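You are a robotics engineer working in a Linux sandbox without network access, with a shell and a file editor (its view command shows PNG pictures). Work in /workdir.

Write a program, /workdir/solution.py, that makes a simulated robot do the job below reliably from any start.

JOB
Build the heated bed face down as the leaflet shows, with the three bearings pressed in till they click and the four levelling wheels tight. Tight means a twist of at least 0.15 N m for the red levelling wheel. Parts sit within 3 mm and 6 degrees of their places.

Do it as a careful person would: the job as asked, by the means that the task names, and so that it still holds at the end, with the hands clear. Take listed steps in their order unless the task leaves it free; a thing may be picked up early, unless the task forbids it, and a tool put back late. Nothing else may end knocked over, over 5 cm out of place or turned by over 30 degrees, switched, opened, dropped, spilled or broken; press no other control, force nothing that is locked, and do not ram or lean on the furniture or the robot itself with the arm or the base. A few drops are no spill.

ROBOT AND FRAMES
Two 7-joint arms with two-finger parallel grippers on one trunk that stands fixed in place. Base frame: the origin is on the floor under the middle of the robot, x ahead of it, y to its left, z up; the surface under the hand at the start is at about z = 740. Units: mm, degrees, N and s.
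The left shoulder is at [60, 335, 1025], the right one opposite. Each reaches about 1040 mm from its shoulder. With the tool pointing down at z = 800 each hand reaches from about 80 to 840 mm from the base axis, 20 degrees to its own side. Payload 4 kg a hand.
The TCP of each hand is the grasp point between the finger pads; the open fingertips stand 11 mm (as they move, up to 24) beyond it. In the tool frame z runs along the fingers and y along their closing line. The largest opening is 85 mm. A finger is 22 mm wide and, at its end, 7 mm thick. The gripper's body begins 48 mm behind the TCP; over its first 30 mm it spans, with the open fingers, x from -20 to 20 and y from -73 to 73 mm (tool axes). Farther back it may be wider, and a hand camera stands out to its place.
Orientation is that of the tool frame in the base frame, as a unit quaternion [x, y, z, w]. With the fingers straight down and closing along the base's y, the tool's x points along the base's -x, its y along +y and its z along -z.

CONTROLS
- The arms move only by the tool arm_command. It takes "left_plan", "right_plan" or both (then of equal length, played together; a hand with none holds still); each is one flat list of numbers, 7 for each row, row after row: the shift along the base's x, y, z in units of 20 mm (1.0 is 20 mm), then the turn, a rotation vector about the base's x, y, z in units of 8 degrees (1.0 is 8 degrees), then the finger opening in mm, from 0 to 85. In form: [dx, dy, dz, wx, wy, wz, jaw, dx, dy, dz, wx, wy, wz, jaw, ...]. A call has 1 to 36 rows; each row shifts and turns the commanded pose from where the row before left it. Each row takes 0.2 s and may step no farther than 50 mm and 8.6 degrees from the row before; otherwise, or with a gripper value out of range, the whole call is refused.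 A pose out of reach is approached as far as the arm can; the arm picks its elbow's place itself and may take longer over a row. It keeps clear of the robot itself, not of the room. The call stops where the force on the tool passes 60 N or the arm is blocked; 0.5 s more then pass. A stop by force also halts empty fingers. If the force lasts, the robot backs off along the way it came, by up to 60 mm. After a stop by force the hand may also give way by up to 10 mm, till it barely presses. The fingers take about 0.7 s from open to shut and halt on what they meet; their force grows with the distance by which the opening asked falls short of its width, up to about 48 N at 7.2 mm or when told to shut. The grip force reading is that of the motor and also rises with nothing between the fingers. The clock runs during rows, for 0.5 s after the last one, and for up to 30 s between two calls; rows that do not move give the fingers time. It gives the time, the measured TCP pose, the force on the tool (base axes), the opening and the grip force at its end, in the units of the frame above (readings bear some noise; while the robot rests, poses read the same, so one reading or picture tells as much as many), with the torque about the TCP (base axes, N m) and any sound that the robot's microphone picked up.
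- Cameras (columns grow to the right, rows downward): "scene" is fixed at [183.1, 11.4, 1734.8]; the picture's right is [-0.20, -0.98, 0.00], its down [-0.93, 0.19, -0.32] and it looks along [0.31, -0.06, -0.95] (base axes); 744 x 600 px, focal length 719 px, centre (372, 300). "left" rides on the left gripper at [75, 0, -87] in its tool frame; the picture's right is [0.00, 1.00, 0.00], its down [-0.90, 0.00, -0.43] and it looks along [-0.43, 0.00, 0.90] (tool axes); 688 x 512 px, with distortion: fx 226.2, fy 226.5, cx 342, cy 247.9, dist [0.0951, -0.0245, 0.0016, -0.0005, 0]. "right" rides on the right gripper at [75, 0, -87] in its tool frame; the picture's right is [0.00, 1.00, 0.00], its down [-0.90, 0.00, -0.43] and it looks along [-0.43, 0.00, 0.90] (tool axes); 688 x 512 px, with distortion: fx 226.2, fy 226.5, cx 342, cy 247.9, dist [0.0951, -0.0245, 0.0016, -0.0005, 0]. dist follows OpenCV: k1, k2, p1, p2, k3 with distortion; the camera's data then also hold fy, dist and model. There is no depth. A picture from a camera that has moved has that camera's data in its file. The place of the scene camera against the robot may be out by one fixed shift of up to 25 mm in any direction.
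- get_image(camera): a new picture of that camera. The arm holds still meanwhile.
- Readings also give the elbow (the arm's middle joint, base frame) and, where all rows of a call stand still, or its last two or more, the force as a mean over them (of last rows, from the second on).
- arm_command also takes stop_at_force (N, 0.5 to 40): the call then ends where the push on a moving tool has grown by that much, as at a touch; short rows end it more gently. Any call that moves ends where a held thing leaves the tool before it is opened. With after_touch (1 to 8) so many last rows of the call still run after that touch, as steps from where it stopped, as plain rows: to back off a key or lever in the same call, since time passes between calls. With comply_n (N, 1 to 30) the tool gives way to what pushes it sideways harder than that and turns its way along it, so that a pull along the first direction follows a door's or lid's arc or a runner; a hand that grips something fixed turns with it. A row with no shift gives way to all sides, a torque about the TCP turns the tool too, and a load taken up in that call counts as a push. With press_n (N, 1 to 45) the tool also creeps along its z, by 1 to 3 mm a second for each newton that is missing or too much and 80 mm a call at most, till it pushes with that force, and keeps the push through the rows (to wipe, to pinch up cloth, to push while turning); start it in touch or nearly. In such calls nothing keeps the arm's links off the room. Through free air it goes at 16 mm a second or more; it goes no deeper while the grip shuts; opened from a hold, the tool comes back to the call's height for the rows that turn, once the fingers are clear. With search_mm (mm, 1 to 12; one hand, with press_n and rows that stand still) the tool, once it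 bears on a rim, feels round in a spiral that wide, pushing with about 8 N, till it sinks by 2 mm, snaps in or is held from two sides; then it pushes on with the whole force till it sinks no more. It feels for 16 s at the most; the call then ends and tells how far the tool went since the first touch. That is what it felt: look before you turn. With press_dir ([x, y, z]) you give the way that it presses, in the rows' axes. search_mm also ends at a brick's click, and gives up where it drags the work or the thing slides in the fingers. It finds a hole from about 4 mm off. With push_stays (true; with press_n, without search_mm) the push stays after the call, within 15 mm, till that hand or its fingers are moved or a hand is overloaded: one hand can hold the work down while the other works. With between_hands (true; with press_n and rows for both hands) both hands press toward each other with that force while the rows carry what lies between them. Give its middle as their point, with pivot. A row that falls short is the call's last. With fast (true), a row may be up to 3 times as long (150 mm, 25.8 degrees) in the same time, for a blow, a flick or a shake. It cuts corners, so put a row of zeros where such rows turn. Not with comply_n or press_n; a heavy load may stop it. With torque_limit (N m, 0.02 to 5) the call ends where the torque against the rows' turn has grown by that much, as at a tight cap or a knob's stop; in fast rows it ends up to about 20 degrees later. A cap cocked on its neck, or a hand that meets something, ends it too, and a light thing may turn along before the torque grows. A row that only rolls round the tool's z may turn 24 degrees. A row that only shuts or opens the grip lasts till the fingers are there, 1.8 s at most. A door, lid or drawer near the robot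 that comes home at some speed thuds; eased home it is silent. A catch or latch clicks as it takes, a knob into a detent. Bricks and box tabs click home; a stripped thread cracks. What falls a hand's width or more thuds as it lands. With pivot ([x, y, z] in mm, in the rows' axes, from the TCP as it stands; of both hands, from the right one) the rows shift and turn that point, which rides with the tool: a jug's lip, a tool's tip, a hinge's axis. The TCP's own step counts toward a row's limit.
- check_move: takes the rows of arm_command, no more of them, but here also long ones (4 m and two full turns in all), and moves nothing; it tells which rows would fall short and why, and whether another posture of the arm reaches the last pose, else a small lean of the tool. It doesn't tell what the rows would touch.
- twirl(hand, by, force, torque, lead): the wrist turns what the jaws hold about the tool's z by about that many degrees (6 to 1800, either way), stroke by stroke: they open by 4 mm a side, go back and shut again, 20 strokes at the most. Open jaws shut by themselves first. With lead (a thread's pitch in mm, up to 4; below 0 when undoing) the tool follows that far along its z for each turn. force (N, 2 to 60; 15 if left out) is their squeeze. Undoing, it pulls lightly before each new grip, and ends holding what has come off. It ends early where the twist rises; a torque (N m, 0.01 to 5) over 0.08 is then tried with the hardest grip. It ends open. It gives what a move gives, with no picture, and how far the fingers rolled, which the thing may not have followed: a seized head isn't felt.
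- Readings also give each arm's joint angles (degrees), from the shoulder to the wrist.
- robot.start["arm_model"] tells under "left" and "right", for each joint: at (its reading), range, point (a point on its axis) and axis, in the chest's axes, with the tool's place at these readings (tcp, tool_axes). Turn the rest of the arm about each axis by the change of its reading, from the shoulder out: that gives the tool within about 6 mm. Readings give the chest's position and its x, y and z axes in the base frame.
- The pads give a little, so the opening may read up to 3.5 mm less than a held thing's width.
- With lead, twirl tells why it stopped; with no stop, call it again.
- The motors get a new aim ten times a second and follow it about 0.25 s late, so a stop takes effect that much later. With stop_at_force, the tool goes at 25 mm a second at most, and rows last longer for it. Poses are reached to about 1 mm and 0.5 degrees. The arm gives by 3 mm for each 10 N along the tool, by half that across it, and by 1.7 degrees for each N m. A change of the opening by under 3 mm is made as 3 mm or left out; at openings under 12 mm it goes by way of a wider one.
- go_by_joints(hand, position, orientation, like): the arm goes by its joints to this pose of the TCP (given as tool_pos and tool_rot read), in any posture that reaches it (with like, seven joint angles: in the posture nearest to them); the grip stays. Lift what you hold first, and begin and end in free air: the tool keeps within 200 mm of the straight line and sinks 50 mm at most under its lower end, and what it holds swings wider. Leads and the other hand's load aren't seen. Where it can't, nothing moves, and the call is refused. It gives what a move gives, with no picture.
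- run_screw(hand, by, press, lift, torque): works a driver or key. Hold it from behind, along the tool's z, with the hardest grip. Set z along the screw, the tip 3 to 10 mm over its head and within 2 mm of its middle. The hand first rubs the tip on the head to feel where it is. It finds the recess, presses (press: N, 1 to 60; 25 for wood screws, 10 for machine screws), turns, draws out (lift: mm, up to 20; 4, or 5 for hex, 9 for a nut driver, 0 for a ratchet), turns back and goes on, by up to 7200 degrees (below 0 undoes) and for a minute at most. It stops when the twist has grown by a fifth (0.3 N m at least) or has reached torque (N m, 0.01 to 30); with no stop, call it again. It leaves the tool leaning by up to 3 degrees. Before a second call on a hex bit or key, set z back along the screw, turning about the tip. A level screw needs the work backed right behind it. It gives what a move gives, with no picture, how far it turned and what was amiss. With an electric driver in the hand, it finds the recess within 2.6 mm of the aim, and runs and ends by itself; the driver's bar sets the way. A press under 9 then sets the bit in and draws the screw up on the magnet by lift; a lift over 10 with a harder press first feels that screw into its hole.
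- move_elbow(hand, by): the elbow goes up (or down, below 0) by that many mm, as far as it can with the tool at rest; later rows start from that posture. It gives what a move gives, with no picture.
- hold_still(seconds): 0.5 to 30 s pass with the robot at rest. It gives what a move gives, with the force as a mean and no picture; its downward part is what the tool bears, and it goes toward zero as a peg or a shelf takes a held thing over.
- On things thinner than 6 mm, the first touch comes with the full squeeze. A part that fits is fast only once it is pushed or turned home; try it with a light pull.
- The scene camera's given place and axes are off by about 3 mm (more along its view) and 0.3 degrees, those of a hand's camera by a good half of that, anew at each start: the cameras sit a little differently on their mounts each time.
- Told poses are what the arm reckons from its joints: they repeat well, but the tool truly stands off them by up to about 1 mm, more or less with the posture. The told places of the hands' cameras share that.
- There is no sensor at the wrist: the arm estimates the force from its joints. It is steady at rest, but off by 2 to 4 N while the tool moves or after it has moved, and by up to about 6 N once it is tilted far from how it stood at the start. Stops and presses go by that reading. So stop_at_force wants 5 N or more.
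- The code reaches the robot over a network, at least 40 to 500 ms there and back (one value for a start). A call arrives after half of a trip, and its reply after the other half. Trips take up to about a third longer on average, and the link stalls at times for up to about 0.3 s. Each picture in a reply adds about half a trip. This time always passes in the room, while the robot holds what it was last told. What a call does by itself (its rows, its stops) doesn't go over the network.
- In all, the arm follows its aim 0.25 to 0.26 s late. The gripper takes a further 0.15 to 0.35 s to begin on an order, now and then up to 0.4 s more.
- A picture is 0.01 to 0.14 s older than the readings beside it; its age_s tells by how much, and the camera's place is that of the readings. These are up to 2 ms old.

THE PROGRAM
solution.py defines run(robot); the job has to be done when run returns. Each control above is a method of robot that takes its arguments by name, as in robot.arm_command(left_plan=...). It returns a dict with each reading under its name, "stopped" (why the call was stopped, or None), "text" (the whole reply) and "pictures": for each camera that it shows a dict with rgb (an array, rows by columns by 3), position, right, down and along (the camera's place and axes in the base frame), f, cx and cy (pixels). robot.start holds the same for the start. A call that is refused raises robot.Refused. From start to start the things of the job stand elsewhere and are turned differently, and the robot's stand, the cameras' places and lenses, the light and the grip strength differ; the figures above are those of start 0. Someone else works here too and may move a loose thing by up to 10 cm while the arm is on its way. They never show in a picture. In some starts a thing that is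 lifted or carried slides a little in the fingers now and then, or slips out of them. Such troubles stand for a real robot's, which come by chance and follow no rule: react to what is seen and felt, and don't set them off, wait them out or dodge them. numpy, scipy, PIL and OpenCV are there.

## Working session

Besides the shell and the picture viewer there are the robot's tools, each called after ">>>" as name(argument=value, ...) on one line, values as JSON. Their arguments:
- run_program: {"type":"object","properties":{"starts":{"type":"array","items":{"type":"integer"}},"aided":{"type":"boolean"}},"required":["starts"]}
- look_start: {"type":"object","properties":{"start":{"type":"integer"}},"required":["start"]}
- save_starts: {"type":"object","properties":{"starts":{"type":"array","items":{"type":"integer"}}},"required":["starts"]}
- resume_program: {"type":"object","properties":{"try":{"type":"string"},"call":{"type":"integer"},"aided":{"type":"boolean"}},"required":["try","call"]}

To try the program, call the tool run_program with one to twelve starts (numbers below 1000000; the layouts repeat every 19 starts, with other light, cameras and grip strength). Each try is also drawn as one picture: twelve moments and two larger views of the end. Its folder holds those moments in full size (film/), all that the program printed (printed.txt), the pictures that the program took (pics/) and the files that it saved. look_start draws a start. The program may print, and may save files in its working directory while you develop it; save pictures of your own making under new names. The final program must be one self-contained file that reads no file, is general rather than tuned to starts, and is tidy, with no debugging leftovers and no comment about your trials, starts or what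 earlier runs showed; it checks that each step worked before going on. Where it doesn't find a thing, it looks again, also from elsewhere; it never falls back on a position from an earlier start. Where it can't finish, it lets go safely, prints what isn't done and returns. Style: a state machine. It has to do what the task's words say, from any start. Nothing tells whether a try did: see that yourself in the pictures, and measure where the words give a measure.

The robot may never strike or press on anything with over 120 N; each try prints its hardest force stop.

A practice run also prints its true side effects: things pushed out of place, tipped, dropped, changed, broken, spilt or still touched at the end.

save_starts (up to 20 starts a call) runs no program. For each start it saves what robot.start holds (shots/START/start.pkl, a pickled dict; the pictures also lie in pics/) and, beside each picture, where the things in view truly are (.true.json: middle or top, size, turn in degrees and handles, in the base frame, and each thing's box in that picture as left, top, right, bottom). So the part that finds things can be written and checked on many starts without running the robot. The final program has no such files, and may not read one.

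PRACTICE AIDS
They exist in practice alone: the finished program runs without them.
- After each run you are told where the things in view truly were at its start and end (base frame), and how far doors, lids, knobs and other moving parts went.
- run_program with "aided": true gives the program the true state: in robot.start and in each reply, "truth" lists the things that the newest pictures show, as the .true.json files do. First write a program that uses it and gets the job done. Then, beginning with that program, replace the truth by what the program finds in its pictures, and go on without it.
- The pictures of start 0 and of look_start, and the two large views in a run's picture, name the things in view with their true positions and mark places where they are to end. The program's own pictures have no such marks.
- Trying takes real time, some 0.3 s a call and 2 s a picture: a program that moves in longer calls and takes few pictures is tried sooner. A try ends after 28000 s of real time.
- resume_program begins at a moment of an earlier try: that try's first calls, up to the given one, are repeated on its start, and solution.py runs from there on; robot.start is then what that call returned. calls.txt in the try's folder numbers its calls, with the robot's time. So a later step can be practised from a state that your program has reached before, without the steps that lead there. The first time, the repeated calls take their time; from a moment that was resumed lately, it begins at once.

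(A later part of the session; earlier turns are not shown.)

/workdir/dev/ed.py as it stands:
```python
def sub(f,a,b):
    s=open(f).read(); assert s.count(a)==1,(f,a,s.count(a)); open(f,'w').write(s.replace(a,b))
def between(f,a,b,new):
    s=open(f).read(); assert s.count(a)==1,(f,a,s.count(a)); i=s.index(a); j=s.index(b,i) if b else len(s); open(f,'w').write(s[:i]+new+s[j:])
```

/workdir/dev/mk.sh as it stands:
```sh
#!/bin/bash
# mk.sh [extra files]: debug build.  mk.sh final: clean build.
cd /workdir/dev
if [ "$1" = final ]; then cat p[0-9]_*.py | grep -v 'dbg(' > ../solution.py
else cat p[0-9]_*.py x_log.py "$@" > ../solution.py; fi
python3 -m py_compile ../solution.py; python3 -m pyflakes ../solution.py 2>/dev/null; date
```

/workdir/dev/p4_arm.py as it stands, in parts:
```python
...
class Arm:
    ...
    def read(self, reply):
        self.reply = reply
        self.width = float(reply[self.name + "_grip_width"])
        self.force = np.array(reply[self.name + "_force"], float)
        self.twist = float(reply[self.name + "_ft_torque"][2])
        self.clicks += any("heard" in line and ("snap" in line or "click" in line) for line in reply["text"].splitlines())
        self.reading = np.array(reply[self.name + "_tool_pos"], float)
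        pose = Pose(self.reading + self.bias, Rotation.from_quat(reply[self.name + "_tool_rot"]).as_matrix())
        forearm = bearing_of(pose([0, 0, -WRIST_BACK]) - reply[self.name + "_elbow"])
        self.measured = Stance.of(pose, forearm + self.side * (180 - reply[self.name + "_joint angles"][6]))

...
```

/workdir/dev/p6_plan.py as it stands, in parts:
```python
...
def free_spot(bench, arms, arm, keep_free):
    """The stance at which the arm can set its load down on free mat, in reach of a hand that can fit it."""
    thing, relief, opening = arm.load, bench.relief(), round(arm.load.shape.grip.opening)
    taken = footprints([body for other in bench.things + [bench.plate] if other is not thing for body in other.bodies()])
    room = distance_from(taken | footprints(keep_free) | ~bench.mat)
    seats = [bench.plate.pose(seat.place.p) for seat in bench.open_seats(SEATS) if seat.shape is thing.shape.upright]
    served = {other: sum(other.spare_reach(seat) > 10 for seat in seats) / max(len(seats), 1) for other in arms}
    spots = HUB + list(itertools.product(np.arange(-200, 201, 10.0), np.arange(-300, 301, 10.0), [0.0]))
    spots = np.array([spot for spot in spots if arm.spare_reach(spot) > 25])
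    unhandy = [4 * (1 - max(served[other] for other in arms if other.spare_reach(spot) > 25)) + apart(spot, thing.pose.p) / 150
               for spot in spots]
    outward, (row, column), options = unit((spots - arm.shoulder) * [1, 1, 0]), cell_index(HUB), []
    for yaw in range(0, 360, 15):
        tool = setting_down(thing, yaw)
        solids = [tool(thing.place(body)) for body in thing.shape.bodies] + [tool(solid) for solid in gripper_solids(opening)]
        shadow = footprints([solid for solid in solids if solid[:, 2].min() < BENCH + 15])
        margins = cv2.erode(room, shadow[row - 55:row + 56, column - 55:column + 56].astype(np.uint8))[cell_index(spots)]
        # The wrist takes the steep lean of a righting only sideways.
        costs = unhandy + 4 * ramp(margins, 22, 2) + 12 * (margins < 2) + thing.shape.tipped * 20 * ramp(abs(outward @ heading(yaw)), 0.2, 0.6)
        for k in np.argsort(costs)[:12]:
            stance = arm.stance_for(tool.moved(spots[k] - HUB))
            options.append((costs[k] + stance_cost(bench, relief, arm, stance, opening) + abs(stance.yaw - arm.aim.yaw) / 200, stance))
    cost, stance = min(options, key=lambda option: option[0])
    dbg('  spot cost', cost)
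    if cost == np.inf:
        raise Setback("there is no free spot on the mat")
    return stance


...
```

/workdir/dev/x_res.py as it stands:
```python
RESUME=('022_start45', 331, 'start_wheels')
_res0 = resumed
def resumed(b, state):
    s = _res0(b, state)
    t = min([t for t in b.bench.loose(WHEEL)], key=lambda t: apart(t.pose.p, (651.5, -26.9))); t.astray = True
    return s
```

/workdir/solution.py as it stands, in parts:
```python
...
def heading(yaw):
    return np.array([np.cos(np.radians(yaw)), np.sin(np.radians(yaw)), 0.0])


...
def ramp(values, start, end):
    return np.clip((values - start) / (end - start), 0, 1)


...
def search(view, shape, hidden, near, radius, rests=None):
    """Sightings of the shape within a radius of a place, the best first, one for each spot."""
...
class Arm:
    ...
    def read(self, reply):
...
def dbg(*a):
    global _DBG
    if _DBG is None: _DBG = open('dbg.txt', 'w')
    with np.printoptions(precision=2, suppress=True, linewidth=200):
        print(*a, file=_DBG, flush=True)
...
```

>>> resume_program(try="022_start45", call=331, aided=true)

```text
start 45: the program ran to its end; ended at 1273 s after 386 calls; force stops 0; side effects: none; picture: runs/023_start45/film.png
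truly, at the start (base frame, mm): heated bed plate middle [595.0, 43.0, 759.0], turned -96.0 degrees; cork pad middle [733.0, -90.0, 745.0], turned -108.0 degrees; cork pad middle [790.0, -241.0, 745.0], turned -70.0 degrees; cable bracket middle [750.0, 67.0, 748.0], turned -31.0 degrees; short spacer middle [493.0, -95.0, 747.0], turned -98.0 degrees; long spacer middle [421.0, 11.0, 749.0], turned -78.0 degrees; long spacer middle [413.0, 169.0, 749.0], turned -151.0 degrees; long spacer middle [560.0, -96.0, 749.0], turned -105.0 degrees; bed carriage middle [601.0, 242.0, 751.0], turned -165.0 degrees; red levelling wheel middle [590.0, -154.0, 747.0], turned 173.0 degrees; red levelling wheel middle [581.0, -307.0, 747.0], turned 92.0 degrees; red levelling wheel middle [411.0, -287.0, 747.0], turned 6.0 degrees; red levelling wheel middle [447.0, -205.0, 747.0], turned -46.0 degrees; linear bearing middle [466.0, 305.0, 752.0], turned -88.0 degrees; linear bearing middle [467.0, 255.0, 752.0], turned -88.0 degrees; linear bearing middle [469.0, 205.0, 752.0], turned -88.0 degrees
truly, at the end (base frame, mm): heated bed plate middle [598.0, 41.0, 759.0], turned -98.0 degrees; cork pad middle [602.0, 70.0, 748.0], turned 82.0 degrees; cork pad middle [594.0, 11.0, 748.0], turned 83.0 degrees; cable bracket middle [684.0, 92.0, 749.0], turned -97.0 degrees; short spacer middle [668.0, 94.0, 754.0], turned -30.0 degrees; long spacer middle [652.0, -29.0, 752.0], turned 64.0 degrees; long spacer middle [528.0, -12.0, 752.0], turned 110.0 degrees; bed carriage middle [598.0, 40.0, 772.0], turned -98.0 degrees; red levelling wheel middle [545.0, 111.0, 772.0], turned -135.0 degrees; red levelling wheel middle [651.0, -29.0, 772.0], turned 107.0 degrees; red levelling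 wheel middle [528.0, -12.0, 773.0], turned -35.0 degrees; red levelling wheel middle [668.0, 94.0, 772.0], turned -38.0 degrees; linear bearing middle [621.0, 14.0, 775.0], turned -98.0 degrees; linear bearing middle [627.0, 60.0, 775.0], turned 83.0 degrees; linear bearing middle [572.0, 44.0, 775.0], turned -98.0 degrees; cross screwdriver middle [604.0, 467.0, 841.0], turned 0.0 degrees
Setback: the levelling wheel slipped out of the fingers
The heated bed is built.
```

```bash
cd /workdir/dev; grep -v " look \|^    rest\|^  plate\|^  #" ../runs/023_start45/dbg.txt | cut -c1-200 | sed -n 1,48p; echo ...; grep "pulled\|stroke\|TURN" ../runs/023_start45/dbg.txt | cut -c1-80
```

```text
== retrieve call 0 t=0
LOCATE levelling wheel 110 [651.52 -26.88 740.  ] match 0.49 [([621.0, -86.0, 747.0], 115.0, 180), ([581.0, -307.0, 747.0], 92.0, 0), ([411.0, -287.0, 747.0], 6.0, 0), ([665.0, 96.0, 775.0], 38.0, 0)]
LOCATE levelling wheel 0 [621.82 -84.86 744.26] match 0.47 [([621.0, -86.0, 747.0], 115.0, 180), ([581.0, -307.0, 747.0], 92.0, 0), ([411.0, -287.0, 747.0], 6.0, 0), ([665.0, 96.0, 775.0], 38.0, 0)]
  located levelling wheel [621.85 -85.23 744.  ] tipped True
PICK levelling wheel right [621.85 -85.23 740.  ] grasp 120 -33.0 6.0 0.0
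  spot cost 0.2943803154630877
PUT DOWN levelling wheel [ 609.19 -113.36  767.  ] -240.0 [-47.63 -27.5    0.  ]
  down [-1.02  0.39 -0.43] [65.1, 75.1, 41.9, 68.9, 14.3, 60.2, -114.4]
PICK levelling wheel right [ 618.49 -128.87  740.  ] grasp 0 -20 -4.0 0.0
  spot cost 1.151972993449133
PUT DOWN levelling wheel [ 604.29 -120.94  759.57] -240.0 [-47.63 -27.5    0.  ]
  down [0.09 0.37 2.2 ] [65.6, 74.8, 42.3, 71.5, 13.8, 57.7, -114.7]
== retrieve call 38 t=643.3
LOCATE levelling wheel 110 [ 619.87 -146.56  740.  ] match 0.81 [([608.0, -122.0, 747.0], -52.0, 0), ([581.0, -307.0, 747.0], 92.0, 0), ([411.0, -287.0, 747.0], 6.0, 0), ([665.0, 96.0, 775.0], 38.0, 0
LOCATE levelling wheel 0 [ 608.45 -121.11  747.81] match 0.70 [([608.0, -122.0, 747.0], -52.0, 0), ([581.0, -307.0, 747.0], 92.0, 0), ([411.0, -287.0, 747.0], 6.0, 0), ([665.0, 96.0, 775.0], 38.0, 0)]
  located levelling wheel [ 608.61 -121.37  747.81] tipped False
== retrieve call 54 t=667.5
== start_wheels call 54 t=667.5
PICK levelling wheel right [ 608.61 -121.37  740.  ] grasp 180 0 0 0
  found levelling wheel [ 608.39 -121.1   740.  ] shift [-0.22  0.26 -0.  ] yaw -18.0
  grip w 41.7 held [ 0.21 -0.08 26.21] [-0.01  0.03 26.21] turn [ 0. -0. -0.] sup 0.89
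SETBACK the levelling wheel slipped out of the fingers
== recover call 62 t=681.8
== retrieve call 62 t=681.8
LOCATE levelling wheel 110 [ 608.46 -120.93  740.  ] match 0.85 [([608.0, -121.0, 747.0], -50.0, 0), ([581.0, -307.0, 747.0], 92.0, 0), ([411.0, -287.0, 747.0], 6.0, 0), ([665.0, 96.0, 775.0], 38.0, 0
LOCATE levelling wheel 0 [ 608.71 -120.21  747.74] match 0.76 [([608.0, -121.0, 747.0], -50.0, 0), ([581.0, -307.0, 747.0], 92.0, 0), ([411.0, -287.0, 747.0], 6.0, 0), ([665.0, 96.0, 775.0], 38.0, 0)]
  located levelling wheel [ 608.9  -120.48  747.68] tipped False
== retrieve call 78 t=702.8
== start_wheels call 78 t=702.8
PICK levelling wheel right [ 608.9  -120.48  740.  ] grasp 180 0 0 0
  found levelling wheel [ 608.69 -120.29  740.  ] shift [-0.21  0.19 -0.  ] yaw -13.5
  grip w 41.2 held [-0.09 -0.44 25.74] [-0.03  0.1  25.74] turn [ 0. -0.  0.] sup 0.90
FIT levelling wheel [-62. -62.  27.] right
  slide [-0.   -0.12  0.39] sup 0.93 
  probe [0. 0.] miss [-0.17 -0.15] [0.23 0.25] left 0.24 of 11.0 F [-1.5  0.4 -0.5]
  check [0.09 0.05 0.  ] skew 0.0 sup 0.93 match 0.98
== start_wheels call 97 t=730.4
PICK levelling wheel right [ 581.52 -305.85  740.  ] grasp 270 0 0 0
  found levelling wheel [ 581.94 -305.87  740.  ] shift [ 0.42 -0.02 -0.  ] yaw 0.0
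  grip w 42.0 held [-0.76 -0.04 25.87] [-1.3  -0.07 25.87] turn [ 0.  0. -0.] sup 0.92
FIT levelling wheel [62. 62. 27.] right
  slide [-0.   -0.09  5.92] sup 0.96 TAKEN
  slide [-0.   -0.07 -0.06] sup 0.95 
  probe [0. 0.] miss [-0.13 -0.29] [-0.33 -0.39] left -0.59 of 11.0 F [-1.4  0.2 -0.2]
  check [-0.04 -0.1   0.  ] skew 0.0 sup 0.94 match 0.99
== start_wheels call 118 t=762.7
PICK levelling wheel right [ 411.95 -285.36  740.  ] grasp 255 0 0 0
  found levelling wheel [ 411.95 -285.76  740.  ] shift [ 0.  -0.4 -0. ] yaw 0.0
...
TURN [-62.  62.  27.] left [ 0.03 -1.28  0.  ] 0.9653179190751445
  stroke 319 [-0.9  0.   2.3] 0.07
  stroke 319 [-1.9 -0.7  2. ] 0.18
  stroke 319 [-0.4  0.2  1.3] 0.09
  stroke 209 [ 2.  -1.2  1. ] 0.01
  pulled 0.39 0.34 False
TURN [-62. -62.  27.] left [ 0.19  0.4  -0.  ] 0.9659090909090909
  stroke 319 [-2.3 -0.2  1.1] 0.19
  stroke 319 [-1.3 -0.9  1.8] 0.08
  stroke 319 [-2.2 -0.7  1.7] -0.01
  pulled -0.11 0.09 False
  stroke 176 [-1.4  1.3  1. ] 0.15
  pulled 0.6 0.53 False
TURN [62. 62. 27.] right [ 0.55  1.48 -0.  ] 0.9235668789808917
  stroke 319 [ 0.7 -3.2  0.9] -0.07
  pulled -0.03 0.02 False
  stroke 319 [-1.4 -2.8  3.3] 0.03
  stroke 319 [ 2.  -0.5  2.2] -0.13
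  stroke 164 [-1.7 -0.5 -1.1] -0.31
  pulled 0.4 0.37 False
TURN [ 62. -62.  27.] right [0.08 2.05 0.  ] 0.9825581395348837
  stroke 319 [-2.  -1.6  0.3] -0.1
  stroke 319 [-2.1 -0.5  0.8] 0.02
  pulled 0.08 -0.05 False
  stroke 319 [-2.1 -1.1 -0.2] -0.14
  pulled 0.0 -0.02 False
  stroke 164 [ 0.6  1.4 -1.5] -0.42
  pulled 0.49 0.45 False
```

```bash
cd /workdir/dev && echo "RESUME=('022_start43', 517)" > x_res.py && bash mk.sh x_res.py
```

```text
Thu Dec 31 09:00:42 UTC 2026
```

>>> resume_program(try="022_start43", call=517, aided=true)

```text
start 43: the program ran to its end; ended at 1267 s after 345 calls; force stops 0; side effects: none; picture: runs/024_start43/film.png
truly, at the start (base frame, mm): heated bed plate middle [708.0, -30.0, 759.0], turned -1.0 degrees; cork pad middle [838.0, -285.0, 745.0], turned 179.0 degrees; cork pad middle [744.0, -375.0, 745.0], turned 163.0 degrees; cable bracket middle [564.0, -201.0, 748.0], turned 108.0 degrees; short spacer middle [844.0, -46.0, 747.0], turned -67.0 degrees; long spacer middle [526.0, -91.0, 749.0], turned 111.0 degrees; long spacer middle [582.0, -76.0, 749.0], turned -110.0 degrees; long spacer middle [555.0, -29.0, 749.0], turned -164.0 degrees; bed carriage middle [695.0, 157.0, 751.0], turned -109.0 degrees; red levelling wheel middle [643.0, -200.0, 747.0], turned -128.0 degrees; red levelling wheel middle [726.0, -243.0, 747.0], turned -30.0 degrees; red levelling wheel middle [466.0, -295.0, 747.0], turned 35.0 degrees; red levelling wheel middle [541.0, -314.0, 747.0], turned 135.0 degrees; linear bearing middle [520.0, 197.0, 752.0], turned -71.0 degrees; linear bearing middle [536.0, 150.0, 752.0], turned -71.0 degrees; linear bearing middle [552.0, 103.0, 752.0], turned -71.0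 degrees
truly, at the end (base frame, mm): heated bed plate middle [592.0, -52.0, 759.0], turned -10.0 degrees; cork pad middle [620.0, -58.0, 748.0], turned -10.0 degrees; cork pad middle [563.0, -47.0, 748.0], turned -10.0 degrees; cable bracket middle [544.0, 36.0, 749.0], turned -9.0 degrees; short spacer middle [542.0, 20.0, 754.0], turned 14.0 degrees; long spacer middle [642.0, -124.0, 752.0], turned -32.0 degrees; long spacer middle [664.0, -2.0, 752.0], turned 48.0 degrees; long spacer middle [520.0, -102.0, 752.0], turned 100.0 degrees; bed carriage middle [592.0, -52.0, 772.0], turned -10.0 degrees; red levelling wheel middle [542.0, 20.0, 772.0], turned -42.0 degrees; red levelling wheel middle [642.0, -124.0, 772.0], turned -93.0 degrees; red levelling wheel middle [664.0, -2.0, 772.0], turned -137.0 degrees; red levelling wheel middle [520.0, -102.0, 772.0], turned 153.0 degrees; linear bearing middle [619.0, -31.0, 775.0], turned 169.0 degrees; linear bearing middle [587.0, -78.0, 775.0], turned -10.0 degrees; linear bearing middle [573.0, -23.0, 775.0], turned 169.0 degrees
The heated bed is built.
```

```bash
cd /workdir/dev; d=$(ls -d ../runs/024*); grep "pulled\|stroke\|TURN\|twist\|SETB" $d/dbg.txt | grep -v "^  #" | cut -c1-80 | awk '/twist/{printf "%s/%s ", $2,$3; next} {print}'
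```

```text
TURN [-62.  62.  27.] left [ 2.08 -0.49 -0.  ] 0.9602272727272727
  stroke 319 [-1.8  1.3  0.5] 0.15
0.07/42.0 0.2/42.0 0.06/42.0 -0.02/41.6 -0.12/41.6 -0.05/41.6 -0.03/41.6 0.13/41.6 0.13/41.6 0.2/41.6   pulled 0.2 0.14 False
  stroke 319 [-0.1 -0.6  1.1] -0.01
-0.01/42.0 0.01/41.6 0.03/41.6 -0.07/41.6 -0.03/41.6 0.09/41.6 0.12/41.6 0.13/41.6 0.16/41.6 0.13/41.6   pulled 0.13 0.03 False
  stroke 319 [-1.1 -1.1  0.6] 0.18
0.16/41.6 0.13/41.6 0.02/41.6 0.1/41.6 0.12/41.6 0.04/41.6 0.05/41.6 0.03/41.6 0.13/41.6 0.12/41.6   pulled 0.12 0.07 False
  stroke 241 [-0.1  1.2  0.3] 0.06
0.32/42.0 0.27/42.0 0.14/42.0 0.13/42.0 -0.07/41.2 -0.07/40.7 0.23/40.7 0.26/41.2 0.47/41.2   pulled 0.47 0.57 False
TURN [62. 62. 27.] left [-0.41 -0.79 -0.  ] 0.8881987577639752
  stroke 319 [-0.6  0.4  3.1] 0.13
  stroke 38 [-0.5 -0.6  0.5] 0.05
0.17/40.5 0.26/40.5 0.13/40.5 0.22/40.5 0.15/40.5 0.06/40.5 0.22/40.5 0.06/40.5 0.11/40.5 -0.02/40.5   pulled -0.02 -0.04 False
  stroke 87 [-0.1 -1.1  0.7] -0.07
0.0/42.0 0.04/42.0 -0.02/42.0 0.13/41.6 -0.05/41.6 -0.07/41.6 -0.08/41.6 -0.05/41.6 -0.01/41.6 0.11/41.6   pulled 0.11 0.02 False
  stroke 319 [ 2.5 -0.1 -0.6] -0.01
  stroke 319 [-0.1  0.   3. ] -0.05
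-0.02/42.0 0.04/42.0 -0.08/42.0 -0.02/42.0 0.0/41.6 0.2/41.6 0.07/41.6 -0.06/40.7 0.26/40.7 0.39/40.7   pulled 0.39 0.38 False
TURN [ 62. -62.  27.] right [-1.38  0.34  0.  ] 0.9090909090909091
  stroke 319 [-0.6 -2.5  2.6] 0.02
  stroke 319 [-1.6 -1.9  1.2] -0.02
0.13/41.6 0.12/41.6 0.23/41.6 0.23/41.6 0.3/41.6 0.21/41.6 0.18/41.6 0.2/41.6 0.28/41.6 0.34/41.6   pulled 0.34 0.0 False
  stroke 319 [-2.  -2.5  1.5] -0.21
  stroke 34 [ 1.4 -1.2  1.4] -0.01
-0.03/41.6 -0.08/41.6 -0.13/41.6 -0.22/41.6 -0.26/41.6 -0.16/41.6 -0.1/41.6 -0.06/41.6 -0.17/41.6 -0.08/41.6   pulled -0.08 0.03 False
  stroke 145 [ 1.7 -0.1  0.9] -0.31
0.39/42.0   pulled 0.39 0.36 False
TURN [-62. -62.  27.] right [-1.59  0.31  0.  ] 0.9659090909090909
  stroke 319 [ 2.4 -1.5  3.7] -0.15
  stroke 22 [1.3 0.2 2.3] -0.23
0.02/42.0 -0.1/42.0 0.03/42.0 -0.07/42.0 0.04/42.0 -0.06/42.0 -0.06/42.0 -0.1/42.0 0.02/42.0 -0.12/42.0   pulled -0.12 -0.03 False
  stroke 232 [1.1 0.9 0.1] -0.14
-0.1/40.7 -0.15/40.7 -0.2/40.7 -0.17/40.7 -0.24/40.7 -0.16/40.7 -0.19/40.7 -0.31/40.7 -0.22/40.7 -0.22/40.7   pulled -0.22 0.11 False
  stroke 319 [ 0.5 -1.1  0.3] -0.18
  stroke 222 [0.4 0.6 2.1] -0.16
0.24/41.6 0.21/41.6 0.25/41.6 0.28/41.6 0.18/41.6 0.51/41.6   pulled 0.51 0.54 False
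```

```bash
cd /workdir/dev && bash mk.sh final && cat > lint.py <<'E'
import ast,re,sys
src=open('/workdir/solution.py').read(); tree=ast.parse(src)
words=re.findall(r'[A-Za-z_]\w*',src)
from collections import Counter
C=Counter(words)
for n in ast.walk(tree):
    if isinstance(n,(ast.FunctionDef,ast.ClassDef)) and C[n.name]<2 and not n.name.startswith('__'): print('unused def',n.name)
    if isinstance(n,ast.FunctionDef):
        st={x.id for x in ast.walk(n) if isinstance(x,ast.Name) and isinstance(x.ctx,ast.Store)}|{a.arg for a in n.args.args}
        ld={x.id for x in ast.walk(n) if isinstance(x,ast.Name) and isinstance(x.ctx,ast.Load)}
        for v in st-ld-{'_','self'}: print('unused local',n.name,v)
for n in tree.body:
    if isinstance(n,ast.Assign):
        for x in ast.walk(n.targets[0]):
            if isinstance(x,ast.Name) and C[x.id]<2: print('unused global',x.id)
st={x.attr for x in ast.walk(tree) if isinstance(x,ast.Attribute) and isinstance(x.ctx,ast.Store)}
ld={x.attr for x in ast.walk(tree) if isinstance(x,ast.Attribute) and isinstance(x.ctx,ast.Load)}
print('attrs never read',st-ld)
import builtins
defined={x.id for x in ast.walk(tree) if isinstance(x,ast.Name) and isinstance(x.ctx,ast.Store)}|{x.name for x in ast.walk(tree) if isinstance(x,(ast.FunctionDef,ast.ClassDef,ast.ExceptHandler))}|{a.arg for a in ast.walk(tree) if isinstance(a,ast.arg)}|{(a.asname or a.name) for a in ast.walk(tree) if isinstance(a,ast.alias)}|set(dir(builtins))
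print('undefined',{x.id for x in ast.walk(tree) if isinstance(x,ast.Name)}-defined)
print('lines',src.count('\n'),'longest',max(map(len,src.split('\n'))), sum(len(l)>135 for l in src.split('\n')))
print([l for l in src.split('\n') if re.search(r'open\(|truth|pickle|dbg|import ',l)])
E
python3 lint.py; grep -n "#" ../solution.py | grep -v "\-\-\-\-" | cut -c1-170
```

```text
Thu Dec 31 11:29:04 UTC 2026
attrs never read {'force'}
undefined set()
lines 2074 longest 145 6
['import functools', 'import itertools', 'import cv2', 'import numpy as np', 'from scipy import fft, ndimage', 'from scipy.optimize import least_squares', 'from scipy.spatial.transform import Rotation']
300:# Hue, its tolerance, and the least and greatest saturation, in the plane of log(red/green), log(blue/green).
753:        # Steel mirrors its surroundings, so that its outline says little.
1084:                # From afar, a wheel that has fallen looks the same either side up.
1288:        # The wrist takes the steep lean of a righting only sideways.
1535:            # An upright wheel stands on its boss, which lifts its disc by 3 mm.grep: warning: stray \ before -
grep: warning: stray \ before -
grep: warning: stray \ before -
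```

```bash
cd /workdir/dev && python3 - <<'E'
from ed import *
sub('p4_arm.py','''self.force = np.array(reply[self.name + "_force"], float)''','''self.force = np.array(reply[self.name + "_force"], float)  # dbg(''')
sub('p6_plan.py','''        costs = unhandy + 4 * ramp(margins, 22, 2) + 12 * (margins < 2) + thing.shape.tipped * 20 * ramp(abs(outward @ heading(yaw)), 0.2, 0.6)
''','''        lengthwise = thing.shape.tipped * ramp(abs(outward @ heading(yaw)), 0.2, 0.6)
        costs = unhandy + 4 * ramp(margins, 22, 2) + 12 * (margins < 2) + 20 * lengthwise
''')
E
bash mk.sh final && python3 lint.py && awk 'length>133{print FILENAME":"FNR": "length": "$0}' ../solution.py | cut -c1-190; cp ../solution.py old/final_a.py
```

```text
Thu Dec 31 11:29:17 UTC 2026
attrs never read set()
undefined set()
lines 2074 longest 145 5
['import functools', 'import itertools', 'import cv2', 'import numpy as np', 'from scipy import fft, ndimage', 'from scipy.optimize import least_squares', 'from scipy.spatial.transform import Rotation']
../solution.py:145: 136:         heel = np.vstack([box(-14, 14, half + 3, half + 26, tip - 36, tip - 36), box(-19, 19, half - 2, half + 32, tip - 52, tip - 44)])
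../solution.py:1133: 134:         return pockets + [self.plate.pose * seat.place for seat in self.open_seats(SEATS) if seat.shape is shape and shape is not PAD]
../solution.py:1224: 137:         cost += sum(2 * ramp(abs(wrap(stance.yaw - yaw, period)), period / 3, 15) for yaw in thing.blocked_yaws for period in (180, 360))
../solution.py:1292: 135:             options.append((costs[k] + stance_cost(bench, relief, arm, stance, opening) + abs(stance.yaw - arm.aim.yaw) / 200, stance))
../solution.py:1623: 142:             ends = [arm.stance_for(Pose(pose(screw) + (height + finger_reach(5)) * UP, spin(yaw) @ TOOL_DOWN)) for pose in (plate.pose, goal)]
../solution.py:1626: 135:             options.append((cost - ahead + 0.5 * arm.parked + apart(ends[0].pose(CAMERA_AT), plate.pose.p) / 100, arm, screw, ends[0]))
../solution.py:1762: 145:         paths = [[arm.stance_for(square.moved(by=skew * UP) * grip) for skew in np.linspace(wrap(now.yaw - square.yaw), 0, 6)] for grip in grips]
../solution.py:1987: 139:         options = [(*best_holding(self.bench, relief, self.arms, self.bench.plate.pose, seat, self.hands.holding), seat) for seat in seats]
```

>>> run_program(starts=[100,101,102,103,104,105,106,107,108,109])

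```text
start 100: the program ran to its end; ended at 1212 s after 743 calls; force stops 0; side effects: none; picture: runs/025_start100/film.png
truly, at the start (base frame, mm): heated bed plate middle [708.0, -30.0, 759.0], turned -1.0 degrees; cork pad middle [838.0, -285.0, 745.0], turned 179.0 degrees; cork pad middle [744.0, -375.0, 745.0], turned 163.0 degrees; cable bracket middle [564.0, -201.0, 748.0], turned 108.0 degrees; short spacer middle [844.0, -46.0, 747.0], turned -67.0 degrees; long spacer middle [526.0, -91.0, 749.0], turned 111.0 degrees; long spacer middle [582.0, -76.0, 749.0], turned -110.0 degrees; long spacer middle [555.0, -29.0, 749.0], turned -164.0 degrees; bed carriage middle [695.0, 157.0, 751.0], turned -109.0 degrees; red levelling wheel middle [643.0, -200.0, 747.0], turned -128.0 degrees; red levelling wheel middle [726.0, -243.0, 747.0], turned -30.0 degrees; red levelling wheel middle [466.0, -295.0, 747.0], turned 35.0 degrees; red levelling wheel middle [541.0, -314.0, 747.0], turned 135.0 degrees; linear bearing middle [520.0, 197.0, 752.0], turned -71.0 degrees; linear bearing middle [536.0, 150.0, 752.0], turned -71.0 degrees; linear bearing middle [552.0, 103.0, 752.0], turned -71.0 degrees
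truly, at the end (base frame, mm): heated bed plate middle [585.0, -69.0, 759.0], turned -12.0 degrees; cork pad middle [613.0, -76.0, 748.0], turned 168.0 degrees; cork pad middle [555.0, -63.0, 748.0], turned 168.0 degrees; cable bracket middle [541.0, 20.0, 749.0], turned -11.0 degrees; short spacer middle [537.0, 5.0, 754.0], turned 10.0 degrees; long spacer middle [659.0, -21.0, 752.0], turned -172.0 degrees; long spacer middle [633.0, -143.0, 752.0], turned 124.0 degrees; long spacer middle [512.0, -117.0, 752.0], turned 100.0 degrees; bed carriage middle [585.0, -70.0, 772.0], turned -12.0 degrees; red levelling wheel middle [633.0, -142.0, 772.0], turned 149.0 degrees; red levelling wheel middle [537.0, 4.0, 772.0], turned 68.0 degrees; red levelling wheel middle [659.0, -21.0, 772.0], turned -152.0 degrees; red levelling wheel middle [512.0, -117.0, 772.0], turned 168.0 degrees; linear bearing middle [568.0, -40.0, 775.0], turned 168.0 degrees; linear bearing middle [613.0, -49.0, 775.0], turned 169.0 degrees; linear bearing middle [580.0, -95.0, 775.0], turned -13.0 degrees
Setback: the cork pad is not between the fingers
The heated bed is built.

start 101: the program ran to its end; ended at 1229 s after 713 calls; force stops 0; side effects: none; picture: runs/025_start101/film.png
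truly, at the start (base frame, mm): heated bed plate middle [567.0, 32.0, 759.0], turned -93.0 degrees; cork pad middle [700.0, -61.0, 745.0], turned 161.0 degrees; cork pad middle [758.0, -236.0, 745.0], turned 2.0 degrees; cable bracket middle [390.0, 256.0, 748.0], turned 170.0 degrees; short spacer middle [438.0, 88.0, 747.0], turned -180.0 degrees; long spacer middle [479.0, -224.0, 749.0], turned -161.0 degrees; long spacer middle [762.0, -2.0, 749.0], turned -79.0 degrees; long spacer middle [391.0, -32.0, 749.0], turned 92.0 degrees; bed carriage middle [678.0, 217.0, 751.0], turned 170.0 degrees; red levelling wheel middle [536.0, -274.0, 747.0], turned 6.0 degrees; red levelling wheel middle [563.0, -128.0, 747.0], turned 47.0 degrees; red levelling wheel middle [483.0, -154.0, 747.0], turned -158.0 degrees; red levelling wheel middle [388.0, 16.0, 747.0], turned 97.0 degrees; linear bearing middle [454.0, 253.0, 752.0], turned -84.0 degrees; linear bearing middle [460.0, 203.0, 752.0], turned -84.0 degrees; linear bearing middle [465.0, 153.0, 752.0], turned -84.0 degrees
truly, at the end (base frame, mm): heated bed plate middle [572.0, 30.0, 759.0], turned -94.0 degrees; cork pad middle [573.0, 60.0, 748.0], turned 87.0 degrees; cork pad middle [569.0, 0.0, 748.0], turned 87.0 degrees; cable bracket middle [654.0, 87.0, 749.0], turned -93.0 degrees; short spacer middle [638.0, 89.0, 754.0], turned 123.0 degrees; long spacer middle [630.0, -36.0, 752.0], turned -163.0 degrees; long spacer middle [505.0, -28.0, 752.0], turned -136.0 degrees; bed carriage middle [572.0, 30.0, 772.0], turned -94.0 degrees; red levelling wheel middle [630.0, -36.0, 772.0], turned 25.0 degrees; red levelling wheel middle [514.0, 96.0, 772.0], turned -74.0 degrees; red levelling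 wheel middle [638.0, 88.0, 772.0], turned -180.0 degrees; red levelling wheel middle [506.0, -28.0, 773.0], turned 144.0 degrees; linear bearing middle [596.0, 6.0, 775.0], turned -94.0 degrees; linear bearing middle [546.0, 32.0, 775.0], turned -94.0 degrees; linear bearing middle [599.0, 52.0, 775.0], turned 86.0 degrees; cross screwdriver middle [604.0, 467.0, 841.0], turned 0.0 degrees
Setback: the cork pad cannot be reached round
Setback: the cork pad slipped out of the fingers
The heated bed is built.

start 102: the program ran to its end; ended at 1083 s after 583 calls; force stops 0; side effects: none; picture: runs/025_start102/film.png
truly, at the start (base frame, mm): heated bed plate middle [595.0, 43.0, 759.0], turned -96.0 degrees; cork pad middle [733.0, -90.0, 745.0], turned -108.0 degrees; cork pad middle [790.0, -240.0, 745.0], turned -70.0 degrees; cable bracket middle [750.0, 67.0, 748.0], turned -31.0 degrees; short spacer middle [493.0, -95.0, 747.0], turned -98.0 degrees; long spacer middle [421.0, 11.0, 749.0], turned -78.0 degrees; long spacer middle [413.0, 169.0, 749.0], turned -151.0 degrees; long spacer middle [560.0, -96.0, 749.0], turned -105.0 degrees; bed carriage middle [601.0, 242.0, 751.0], turned -165.0 degrees; red levelling wheel middle [590.0, -154.0, 747.0], turned 173.0 degrees; red levelling wheel middle [581.0, -307.0, 747.0], turned 92.0 degrees; red levelling wheel middle [411.0, -286.0, 747.0], turned 6.0 degrees; red levelling wheel middle [447.0, -205.0, 747.0], turned -46.0 degrees; linear bearing middle [466.0, 305.0, 752.0], turned -88.0 degrees; linear bearing middle [467.0, 255.0, 752.0], turned -88.0 degrees; linear bearing middle [469.0, 205.0, 752.0], turned -88.0 degrees
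truly, at the end (base frame, mm): heated bed plate middle [598.0, 44.0, 759.0], turned -97.0 degrees; cork pad middle [594.0, 14.0, 748.0], turned 83.0 degrees; cork pad middle [602.0, 74.0, 748.0], turned 83.0 degrees; cable bracket middle [683.0, 96.0, 749.0], turned -97.0 degrees; short spacer middle [667.0, 98.0, 754.0], turned -29.0 degrees; long spacer middle [529.0, -10.0, 752.0], turned -10.0 degrees; long spacer middle [652.0, -25.0, 752.0], turned -69.0 degrees; bed carriage middle [598.0, 43.0, 772.0], turned -97.0 degrees; red levelling wheel middle [652.0, -25.0, 772.0], turned 125.0 degrees; red levelling wheel middle [544.0, 113.0, 772.0], turned -73.0 degrees; red levelling wheel middle [529.0, -10.0, 773.0], turned -19.0 degrees; red levelling wheel middle [667.0, 98.0, 772.0], turned -39.0 degrees; linear bearing middle [621.0, 18.0, 775.0], turned -97.0 degrees; linear bearing middle [627.0, 63.0, 775.0], turned 83.0 degrees; linear bearing middle [572.0, 47.0, 775.0], turned -97.0 degrees; cross screwdriver middle [604.0, 467.0, 841.0], turned 0.0 degrees
The heated bed is built.

start 103: the program ran to its end; ended at 978 s after 625 calls; force stops 0; side effects: none; picture: runs/025_start103/film.png
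truly, at the start (base frame, mm): heated bed plate middle [607.0, 150.0, 759.0], turned 95.0 degrees; cork pad middle [377.0, -107.0, 745.0], turned -1.0 degrees; cork pad middle [550.0, -20.0, 745.0], turned 85.0 degrees; cable bracket middle [680.0, 17.0, 748.0], turned -73.0 degrees; short spacer middle [375.0, 296.0, 747.0], turned 28.0 degrees; long spacer middle [728.0, -89.0, 749.0], turned -121.0 degrees; long spacer middle [561.0, -226.0, 749.0], turned 87.0 degrees; long spacer middle [494.0, -126.0, 749.0], turned 90.0 degrees; bed carriage middle [639.0, 376.0, 751.0], turned -163.0 degrees; red levelling wheel middle [595.0, -96.0, 747.0], turned -27.0 degrees; red levelling wheel middle [461.0, 97.0, 747.0], turned -113.0 degrees; red levelling wheel middle [491.0, -184.0, 747.0], turned 106.0 degrees; red levelling wheel middle [453.0, -48.0, 747.0], turned 32.0 degrees; linear bearing middle [488.0, 361.0, 752.0], turned -89.0 degrees; linear bearing middle [489.0, 311.0, 752.0], turned -89.0 degrees; linear bearing middle [491.0, 261.0, 752.0], turned -89.0 degrees
truly, at the end (base frame, mm): heated bed plate middle [497.0, 85.0, 759.0], turned 86.0 degrees; cork pad middle [495.0, 56.0, 748.0], turned -94.0 degrees; cork pad middle [500.0, 114.0, 748.0], turned -94.0 degrees; cable bracket middle [414.0, 29.0, 749.0], turned 85.0 degrees; short spacer middle [431.0, 28.0, 754.0], turned 22.0 degrees; long spacer middle [440.0, 152.0, 752.0], turned 21.0 degrees; long spacer middle [555.0, 18.0, 752.0], turned 156.0 degrees; bed carriage middle [498.0, 85.0, 772.0], turned 86.0 degrees; red levelling wheel middle [555.0, 19.0, 772.0], turned -160.0 degrees; red levelling wheel middle [431.0, 28.0, 772.0], turned 179.0 degrees; red levelling wheel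 middle [564.0, 143.0, 773.0], turned -130.0 degrees; red levelling wheel middle [440.0, 152.0, 772.0], turned -41.0 degrees; linear bearing middle [470.0, 64.0, 775.0], turned -94.0 degrees; linear bearing middle [473.0, 109.0, 775.0], turned -94.0 degrees; linear bearing middle [524.0, 83.0, 775.0], turned -94.0 degrees; lane divider middle [500.0, -354.0, 773.0], turned -90.0 degrees
The heated bed is built.

start 104: the program ran to its end; ended at 1328 s after 694 calls; force stops 0; side effects: none; picture: runs/025_start104/film.png
truly, at the start (base frame, mm): heated bed plate middle [650.0, 69.0, 759.0], turned -91.0 degrees; cork pad middle [750.0, -86.0, 745.0], turned -180.0 degrees; cork pad middle [839.0, -227.0, 745.0], turned 102.0 degrees; cable bracket middle [440.0, 248.0, 748.0], turned 96.0 degrees; short spacer middle [782.0, 5.0, 747.0], turned -156.0 degrees; long spacer middle [421.0, -208.0, 749.0], turned 28.0 degrees; long spacer middle [516.0, 59.0, 749.0], turned 14.0 degrees; long spacer middle [500.0, -142.0, 749.0], turned 147.0 degrees; bed carriage middle [667.0, 271.0, 751.0], turned 13.0 degrees; red levelling wheel middle [642.0, -237.0, 747.0], turned 133.0 degrees; red levelling wheel middle [468.0, -71.0, 747.0], turned -44.0 degrees; red levelling wheel middle [656.0, -88.0, 747.0], turned -42.0 degrees; red levelling wheel middle [460.0, 56.0, 747.0], turned -26.0 degrees; linear bearing middle [528.0, 349.0, 752.0], turned -90.0 degrees; linear bearing middle [528.0, 299.0, 752.0], turned -90.0 degrees; linear bearing middle [528.0, 249.0, 752.0], turned -90.0 degrees
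truly, at the end (base frame, mm): heated bed plate middle [606.0, 43.0, 759.0], turned -98.0 degrees; cork pad middle [603.0, 13.0, 748.0], turned -98.0 degrees; cork pad middle [610.0, 73.0, 748.0], turned 81.0 degrees; cable bracket middle [693.0, 93.0, 749.0], turned -98.0 degrees; short spacer middle [677.0, 95.0, 754.0], turned 162.0 degrees; long spacer middle [659.0, -27.0, 752.0], turned 108.0 degrees; long spacer middle [536.0, -10.0, 752.0], turned 143.0 degrees; bed carriage middle [606.0, 43.0, 772.0], turned -98.0 degrees; red levelling wheel middle [554.0, 113.0, 772.0], turned -36.0 degrees; red levelling wheel middle [677.0, 95.0, 772.0], turned 146.0 degrees; red levelling wheel middle [659.0, -28.0, 772.0], turned -98.0 degrees; red levelling wheel middle [536.0, -10.0, 772.0], turned -4.0 degrees; linear bearing middle [628.0, 16.0, 775.0], turned 82.0 degrees; linear bearing middle [635.0, 62.0, 775.0], turned 82.0 degrees; linear bearing middle [580.0, 47.0, 775.0], turned 82.0 degrees; lane divider middle [550.0, -404.0, 773.0], turned -90.0 degrees
The heated bed is built.

start 105: the program ran to its end; ended at 1085 s after 654 calls; force stops 0; side effects: none; picture: runs/025_start105/film.png
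truly, at the start (base frame, mm): heated bed plate middle [640.0, 72.0, 759.0], turned 90.0 degrees; cork pad middle [780.0, 64.0, 745.0], turned -22.0 degrees; cork pad middle [502.0, -61.0, 745.0], turned 97.0 degrees; cable bracket middle [675.0, -61.0, 748.0], turned 125.0 degrees; short spacer middle [611.0, -44.0, 747.0], turned 101.0 degrees; long spacer middle [505.0, 162.0, 749.0], turned 167.0 degrees; long spacer middle [463.0, 6.0, 749.0], turned 20.0 degrees; long spacer middle [693.0, -131.0, 749.0], turned -152.0 degrees; bed carriage middle [675.0, 265.0, 751.0], turned -179.0 degrees; red levelling wheel middle [481.0, -167.0, 747.0], turned -68.0 degrees; red levelling wheel middle [602.0, -183.0, 747.0], turned -79.0 degrees; red levelling wheel middle [497.0, 76.0, 747.0], turned 25.0 degrees; red levelling wheel middle [772.0, -269.0, 747.0], turned -173.0 degrees; linear bearing middle [444.0, 334.0, 752.0], turned -57.0 degrees; linear bearing middle [471.0, 292.0, 752.0], turned -57.0 degrees; linear bearing middle [498.0, 250.0, 752.0], turned -57.0 degrees
truly, at the end (base frame, mm): heated bed plate middle [607.0, 61.0, 759.0], turned 78.0 degrees; cork pad middle [613.0, 89.0, 748.0], turned -101.0 degrees; cork pad middle [601.0, 32.0, 748.0], turned 78.0 degrees; cable bracket middle [517.0, 16.0, 749.0], turned 77.0 degrees; short spacer middle [533.0, 12.0, 754.0], turned 13.0 degrees; long spacer middle [680.0, 109.0, 752.0], turned 154.0 degrees; long spacer middle [559.0, 134.0, 752.0], turned -52.0 degrees; long spacer middle [655.0, -13.0, 752.0], turned -177.0 degrees; bed carriage middle [607.0, 60.0, 772.0], turned 78.0 degrees; red levelling wheel middle [533.0, 13.0, 772.0], turned -76.0 degrees; red levelling wheel middle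 [559.0, 134.0, 772.0], turned 82.0 degrees; red levelling wheel middle [680.0, 109.0, 773.0], turned 151.0 degrees; red levelling wheel middle [655.0, -13.0, 772.0], turned 154.0 degrees; linear bearing middle [586.0, 88.0, 775.0], turned -102.0 degrees; linear bearing middle [577.0, 43.0, 775.0], turned -102.0 degrees; linear bearing middle [633.0, 55.0, 775.0], turned -102.0 degrees
The heated bed is built.

start 106: the program ran to its end; ended at 988 s after 637 calls; force stops 0; side effects: none; picture: runs/025_start106/film.png
truly, at the start (base frame, mm): heated bed plate middle [592.0, 19.0, 759.0], turned -86.0 degrees; cork pad middle [527.0, -139.0, 745.0], turned 27.0 degrees; cork pad middle [709.0, -271.0, 745.0], turned 119.0 degrees; cable bracket middle [391.0, 181.0, 748.0], turned -93.0 degrees; short spacer middle [384.0, 28.0, 747.0], turned 127.0 degrees; long spacer middle [481.0, -39.0, 749.0], turned -92.0 degrees; long spacer middle [422.0, -164.0, 749.0], turned 70.0 degrees; long spacer middle [374.0, -230.0, 749.0], turned 137.0 degrees; bed carriage middle [609.0, 222.0, 751.0], turned -122.0 degrees; red levelling wheel middle [831.0, -196.0, 747.0], turned 134.0 degrees; red levelling wheel middle [413.0, -37.0, 747.0], turned 138.0 degrees; red levelling wheel middle [711.0, -125.0, 747.0], turned 24.0 degrees; red levelling wheel middle [445.0, -280.0, 747.0], turned 12.0 degrees; linear bearing middle [471.0, 294.0, 752.0], turned -88.0 degrees; linear bearing middle [472.0, 244.0, 752.0], turned -88.0 degrees; linear bearing middle [473.0, 194.0, 752.0], turned -88.0 degrees
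truly, at the end (base frame, mm): heated bed plate middle [592.0, 18.0, 759.0], turned -88.0 degrees; cork pad middle [593.0, -13.0, 748.0], turned 92.0 degrees; cork pad middle [590.0, 48.0, 748.0], turned -88.0 degrees; cable bracket middle [668.0, 83.0, 749.0], turned -88.0 degrees; long spacer middle [656.0, -41.0, 752.0], turned -108.0 degrees; long spacer middle [528.0, 77.0, 752.0], turned -4.0 degrees; long spacer middle [532.0, -47.0, 752.0], turned 169.0 degrees; bed carriage middle [593.0, 18.0, 772.0], turned -88.0 degrees; red levelling wheel middle [533.0, -47.0, 773.0], turned 7.0 degrees; red levelling wheel middle [652.0, 82.0, 772.0], turned 57.0 degrees; red levelling wheel middle [657.0, -41.0, 772.0], turned -45.0 degrees; red levelling wheel middle [528.0, 77.0, 772.0], turned -149.0 degrees; linear bearing middle [618.0, 42.0, 775.0], turned -88.0 degrees; linear bearing middle [620.0, -4.0, 775.0], turned 92.0 degrees; linear bearing middle [567.0, 17.0, 775.0], turned -88.0 degrees; cross screwdriver middle [604.0, 467.0, 841.0], turned 0.0 degrees
The heated bed is built.

start 107: the program ran to its end; ended at 1108 s after 729 calls; force stops 0; side effects: none; picture: runs/025_start107/film.png
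truly, at the start (base frame, mm): heated bed plate middle [625.0, 204.0, 759.0], turned -119.0 degrees; cork pad middle [697.0, -6.0, 745.0], turned -178.0 degrees; cork pad middle [716.0, -185.0, 745.0], turned -141.0 degrees; cable bracket middle [619.0, -46.0, 748.0], turned -51.0 degrees; short spacer middle [395.0, -63.0, 747.0], turned -118.0 degrees; long spacer middle [621.0, 22.0, 749.0], turned -157.0 degrees; long spacer middle [388.0, -148.0, 749.0], turned -85.0 degrees; long spacer middle [523.0, -90.0, 749.0], turned -115.0 degrees; bed carriage middle [592.0, 423.0, 751.0], turned -92.0 degrees; red levelling wheel middle [399.0, 136.0, 747.0], turned -41.0 degrees; red levelling wheel middle [578.0, -126.0, 747.0], turned 167.0 degrees; red levelling wheel middle [455.0, -156.0, 747.0], turned -129.0 degrees; red levelling wheel middle [403.0, 42.0, 747.0], turned 173.0 degrees; linear bearing middle [426.0, 333.0, 752.0], turned -103.0 degrees; linear bearing middle [414.0, 284.0, 752.0], turned -103.0 degrees; linear bearing middle [403.0, 235.0, 752.0], turned -103.0 degrees
truly, at the end (base frame, mm): heated bed plate middle [530.0, 115.0, 759.0], turned -101.0 degrees; cork pad middle [524.0, 86.0, 748.0], turned 79.0 degrees; cork pad middle [535.0, 144.0, 748.0], turned -101.0 degrees; cable bracket middle [619.0, 160.0, 749.0], turned -101.0 degrees; long spacer middle [481.0, 188.0, 752.0], turned -19.0 degrees; long spacer middle [578.0, 41.0, 752.0], turned 53.0 degrees; long spacer middle [457.0, 66.0, 752.0], turned -36.0 degrees; bed carriage middle [529.0, 114.0, 772.0], turned -101.0 degrees; red levelling wheel middle [603.0, 163.0, 772.0], turned 109.0 degrees; red levelling wheel middle [579.0, 42.0, 772.0], turned -13.0 degrees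; red levelling wheel middle [457.0, 66.0, 773.0], turned 172.0 degrees; red levelling wheel middle [481.0, 188.0, 772.0], turned 114.0 degrees; linear bearing middle [504.0, 119.0, 775.0], turned -101.0 degrees; linear bearing middle [559.0, 132.0, 775.0], turned 78.0 degrees; linear bearing middle [550.0, 87.0, 775.0], turned 79.0 degrees; lane divider middle [500.0, -354.0, 773.0], turned -90.0 degrees
Setback: the long spacer slipped out of the fingers
Setback: the levelling wheel slipped out of the fingers
The heated bed is built.

start 108: the program ran to its end; ended at 974 s after 621 calls; force stops 0; side effects: none; picture: runs/025_start108/film.png
truly, at the start (base frame, mm): heated bed plate middle [652.0, 42.0, 759.0], turned -86.0 degrees; cork pad middle [713.0, -148.0, 745.0], turned 98.0 degrees; cork pad middle [748.0, -263.0, 745.0], turned -85.0 degrees; cable bracket middle [479.0, 312.0, 748.0], turned -174.0 degrees; short spacer middle [469.0, -257.0, 747.0], turned 89.0 degrees; long spacer middle [527.0, 308.0, 749.0], turned -29.0 degrees; long spacer middle [539.0, 174.0, 749.0], turned 17.0 degrees; long spacer middle [530.0, -8.0, 749.0], turned 9.0 degrees; bed carriage middle [717.0, 299.0, 751.0], turned -11.0 degrees; red levelling wheel middle [604.0, -168.0, 747.0], turned 40.0 degrees; red levelling wheel middle [443.0, 162.0, 747.0], turned 54.0 degrees; red levelling wheel middle [481.0, -91.0, 747.0], turned 29.0 degrees; red levelling wheel middle [777.0, -6.0, 747.0], turned -153.0 degrees; linear bearing middle [586.0, 350.0, 752.0], turned -93.0 degrees; linear bearing middle [583.0, 300.0, 752.0], turned -93.0 degrees; linear bearing middle [580.0, 250.0, 752.0], turned -93.0 degrees
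truly, at the end (base frame, mm): heated bed plate middle [557.0, 5.0, 759.0], turned -101.0 degrees; cork pad middle [563.0, 33.0, 748.0], turned -101.0 degrees; cork pad middle [550.0, -23.0, 748.0], turned -101.0 degrees; cable bracket middle [646.0, 52.0, 749.0], turned -97.0 degrees; short spacer middle [631.0, 54.0, 754.0], turned 178.0 degrees; long spacer middle [484.0, -44.0, 752.0], turned -11.0 degrees; long spacer middle [606.0, -68.0, 752.0], turned 169.0 degrees; long spacer middle [509.0, 78.0, 752.0], turned 146.0 degrees; bed carriage middle [557.0, 4.0, 772.0], turned -101.0 degrees; red levelling wheel middle [604.0, -168.0, 747.0], turned 40.0 degrees; red levelling wheel middle [443.0, 162.0, 747.0], turned 54.0 degrees; red levelling wheel middle [481.0, -91.0, 747.0], turned 29.0 degrees; red levelling wheel middle [777.0, -6.0, 747.0], turned -153.0 degrees; linear bearing middle [553.0, 32.0, 773.0], turned 80.0 degrees; linear bearing middle [531.0, 9.0, 775.0], turned 79.0 degrees; linear bearing middle [587.0, 22.0, 775.0], turned 79.0 degrees
Setback: the bearing does not sit in its place
Setback: the bearing does not sit in its place
Setback: the bearing is not between the fingers
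Setback: the bearing is not between the fingers
Setback: the bearing cannot be reached round
Setback: the bearing does not sit in its place
Setback: the bearing is not between the fingers
Setback: the bearing slipped out of the fingers
Setback: the bearing is not between the fingers
Setback: the bearing is not between the fingers
Setback: the bearing cannot be reached round
Setback: the bearing is not between the fingers
Not done: a bearing is not fitted; a levelling wheel is not fitted; a levelling wheel is not fitted; a levelling wheel is not fitted; a levelling wheel is not fitted; a wheel is not tight; a wheel is not tight; a wheel is not tight; a wheel is not tight

start 109: the program ran to its end; ended at 1011 s after 660 calls; force stops 0; side effects: none; picture: runs/025_start109/film.png
truly, at the start (base frame, mm): heated bed plate middle [627.0, -5.0, 759.0], turned -82.0 degrees; cork pad middle [782.0, -54.0, 745.0], turned -51.0 degrees; cork pad middle [831.0, -330.0, 745.0], turned 66.0 degrees; cable bracket middle [448.0, 36.0, 748.0], turned -158.0 degrees; short spacer middle [663.0, -118.0, 747.0], turned 144.0 degrees; long spacer middle [721.0, 107.0, 749.0], turned -149.0 degrees; long spacer middle [534.0, -167.0, 749.0], turned 171.0 degrees; long spacer middle [572.0, 124.0, 749.0], turned -147.0 degrees; bed carriage middle [700.0, 209.0, 751.0], turned 178.0 degrees; red levelling wheel middle [588.0, -156.0, 747.0], turned -175.0 degrees; red levelling wheel middle [490.0, -33.0, 747.0], turned 162.0 degrees; red levelling wheel middle [430.0, -222.0, 747.0], turned -170.0 degrees; red levelling wheel middle [511.0, -250.0, 747.0], turned 59.0 degrees; linear bearing middle [490.0, 246.0, 752.0], turned -86.0 degrees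; linear bearing middle [494.0, 196.0, 752.0], turned -86.0 degrees; linear bearing middle [497.0, 146.0, 752.0], turned -86.0 degrees
truly, at the end (base frame, mm): heated bed plate middle [572.0, -21.0, 759.0], turned -95.0 degrees; cork pad middle [569.0, -51.0, 748.0], turned -95.0 degrees; cork pad middle [575.0, 8.0, 748.0], turned -95.0 degrees; cable bracket middle [656.0, 34.0, 749.0], turned -94.0 degrees; short spacer middle [640.0, 35.0, 754.0], turned 167.0 degrees; long spacer middle [516.0, 46.0, 752.0], turned -49.0 degrees; long spacer middle [628.0, -88.0, 752.0], turned 120.0 degrees; long spacer middle [505.0, -78.0, 752.0], turned 116.0 degrees; bed carriage middle [572.0, -21.0, 772.0], turned -95.0 degrees; red levelling wheel middle [505.0, -78.0, 773.0], turned 121.0 degrees; red levelling wheel middle [516.0, 46.0, 772.0], turned -25.0 degrees; red levelling wheel middle [639.0, 35.0, 772.0], turned -42.0 degrees; red levelling wheel middle [629.0, -88.0, 772.0], turned 11.0 degrees; linear bearing middle [596.0, -46.0, 775.0], turned -95.0 degrees; linear bearing middle [600.0, -1.0, 775.0], turned 85.0 degrees; linear bearing middle [546.0, -19.0, 775.0], turned -95.0 degrees
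The heated bed is built.
```

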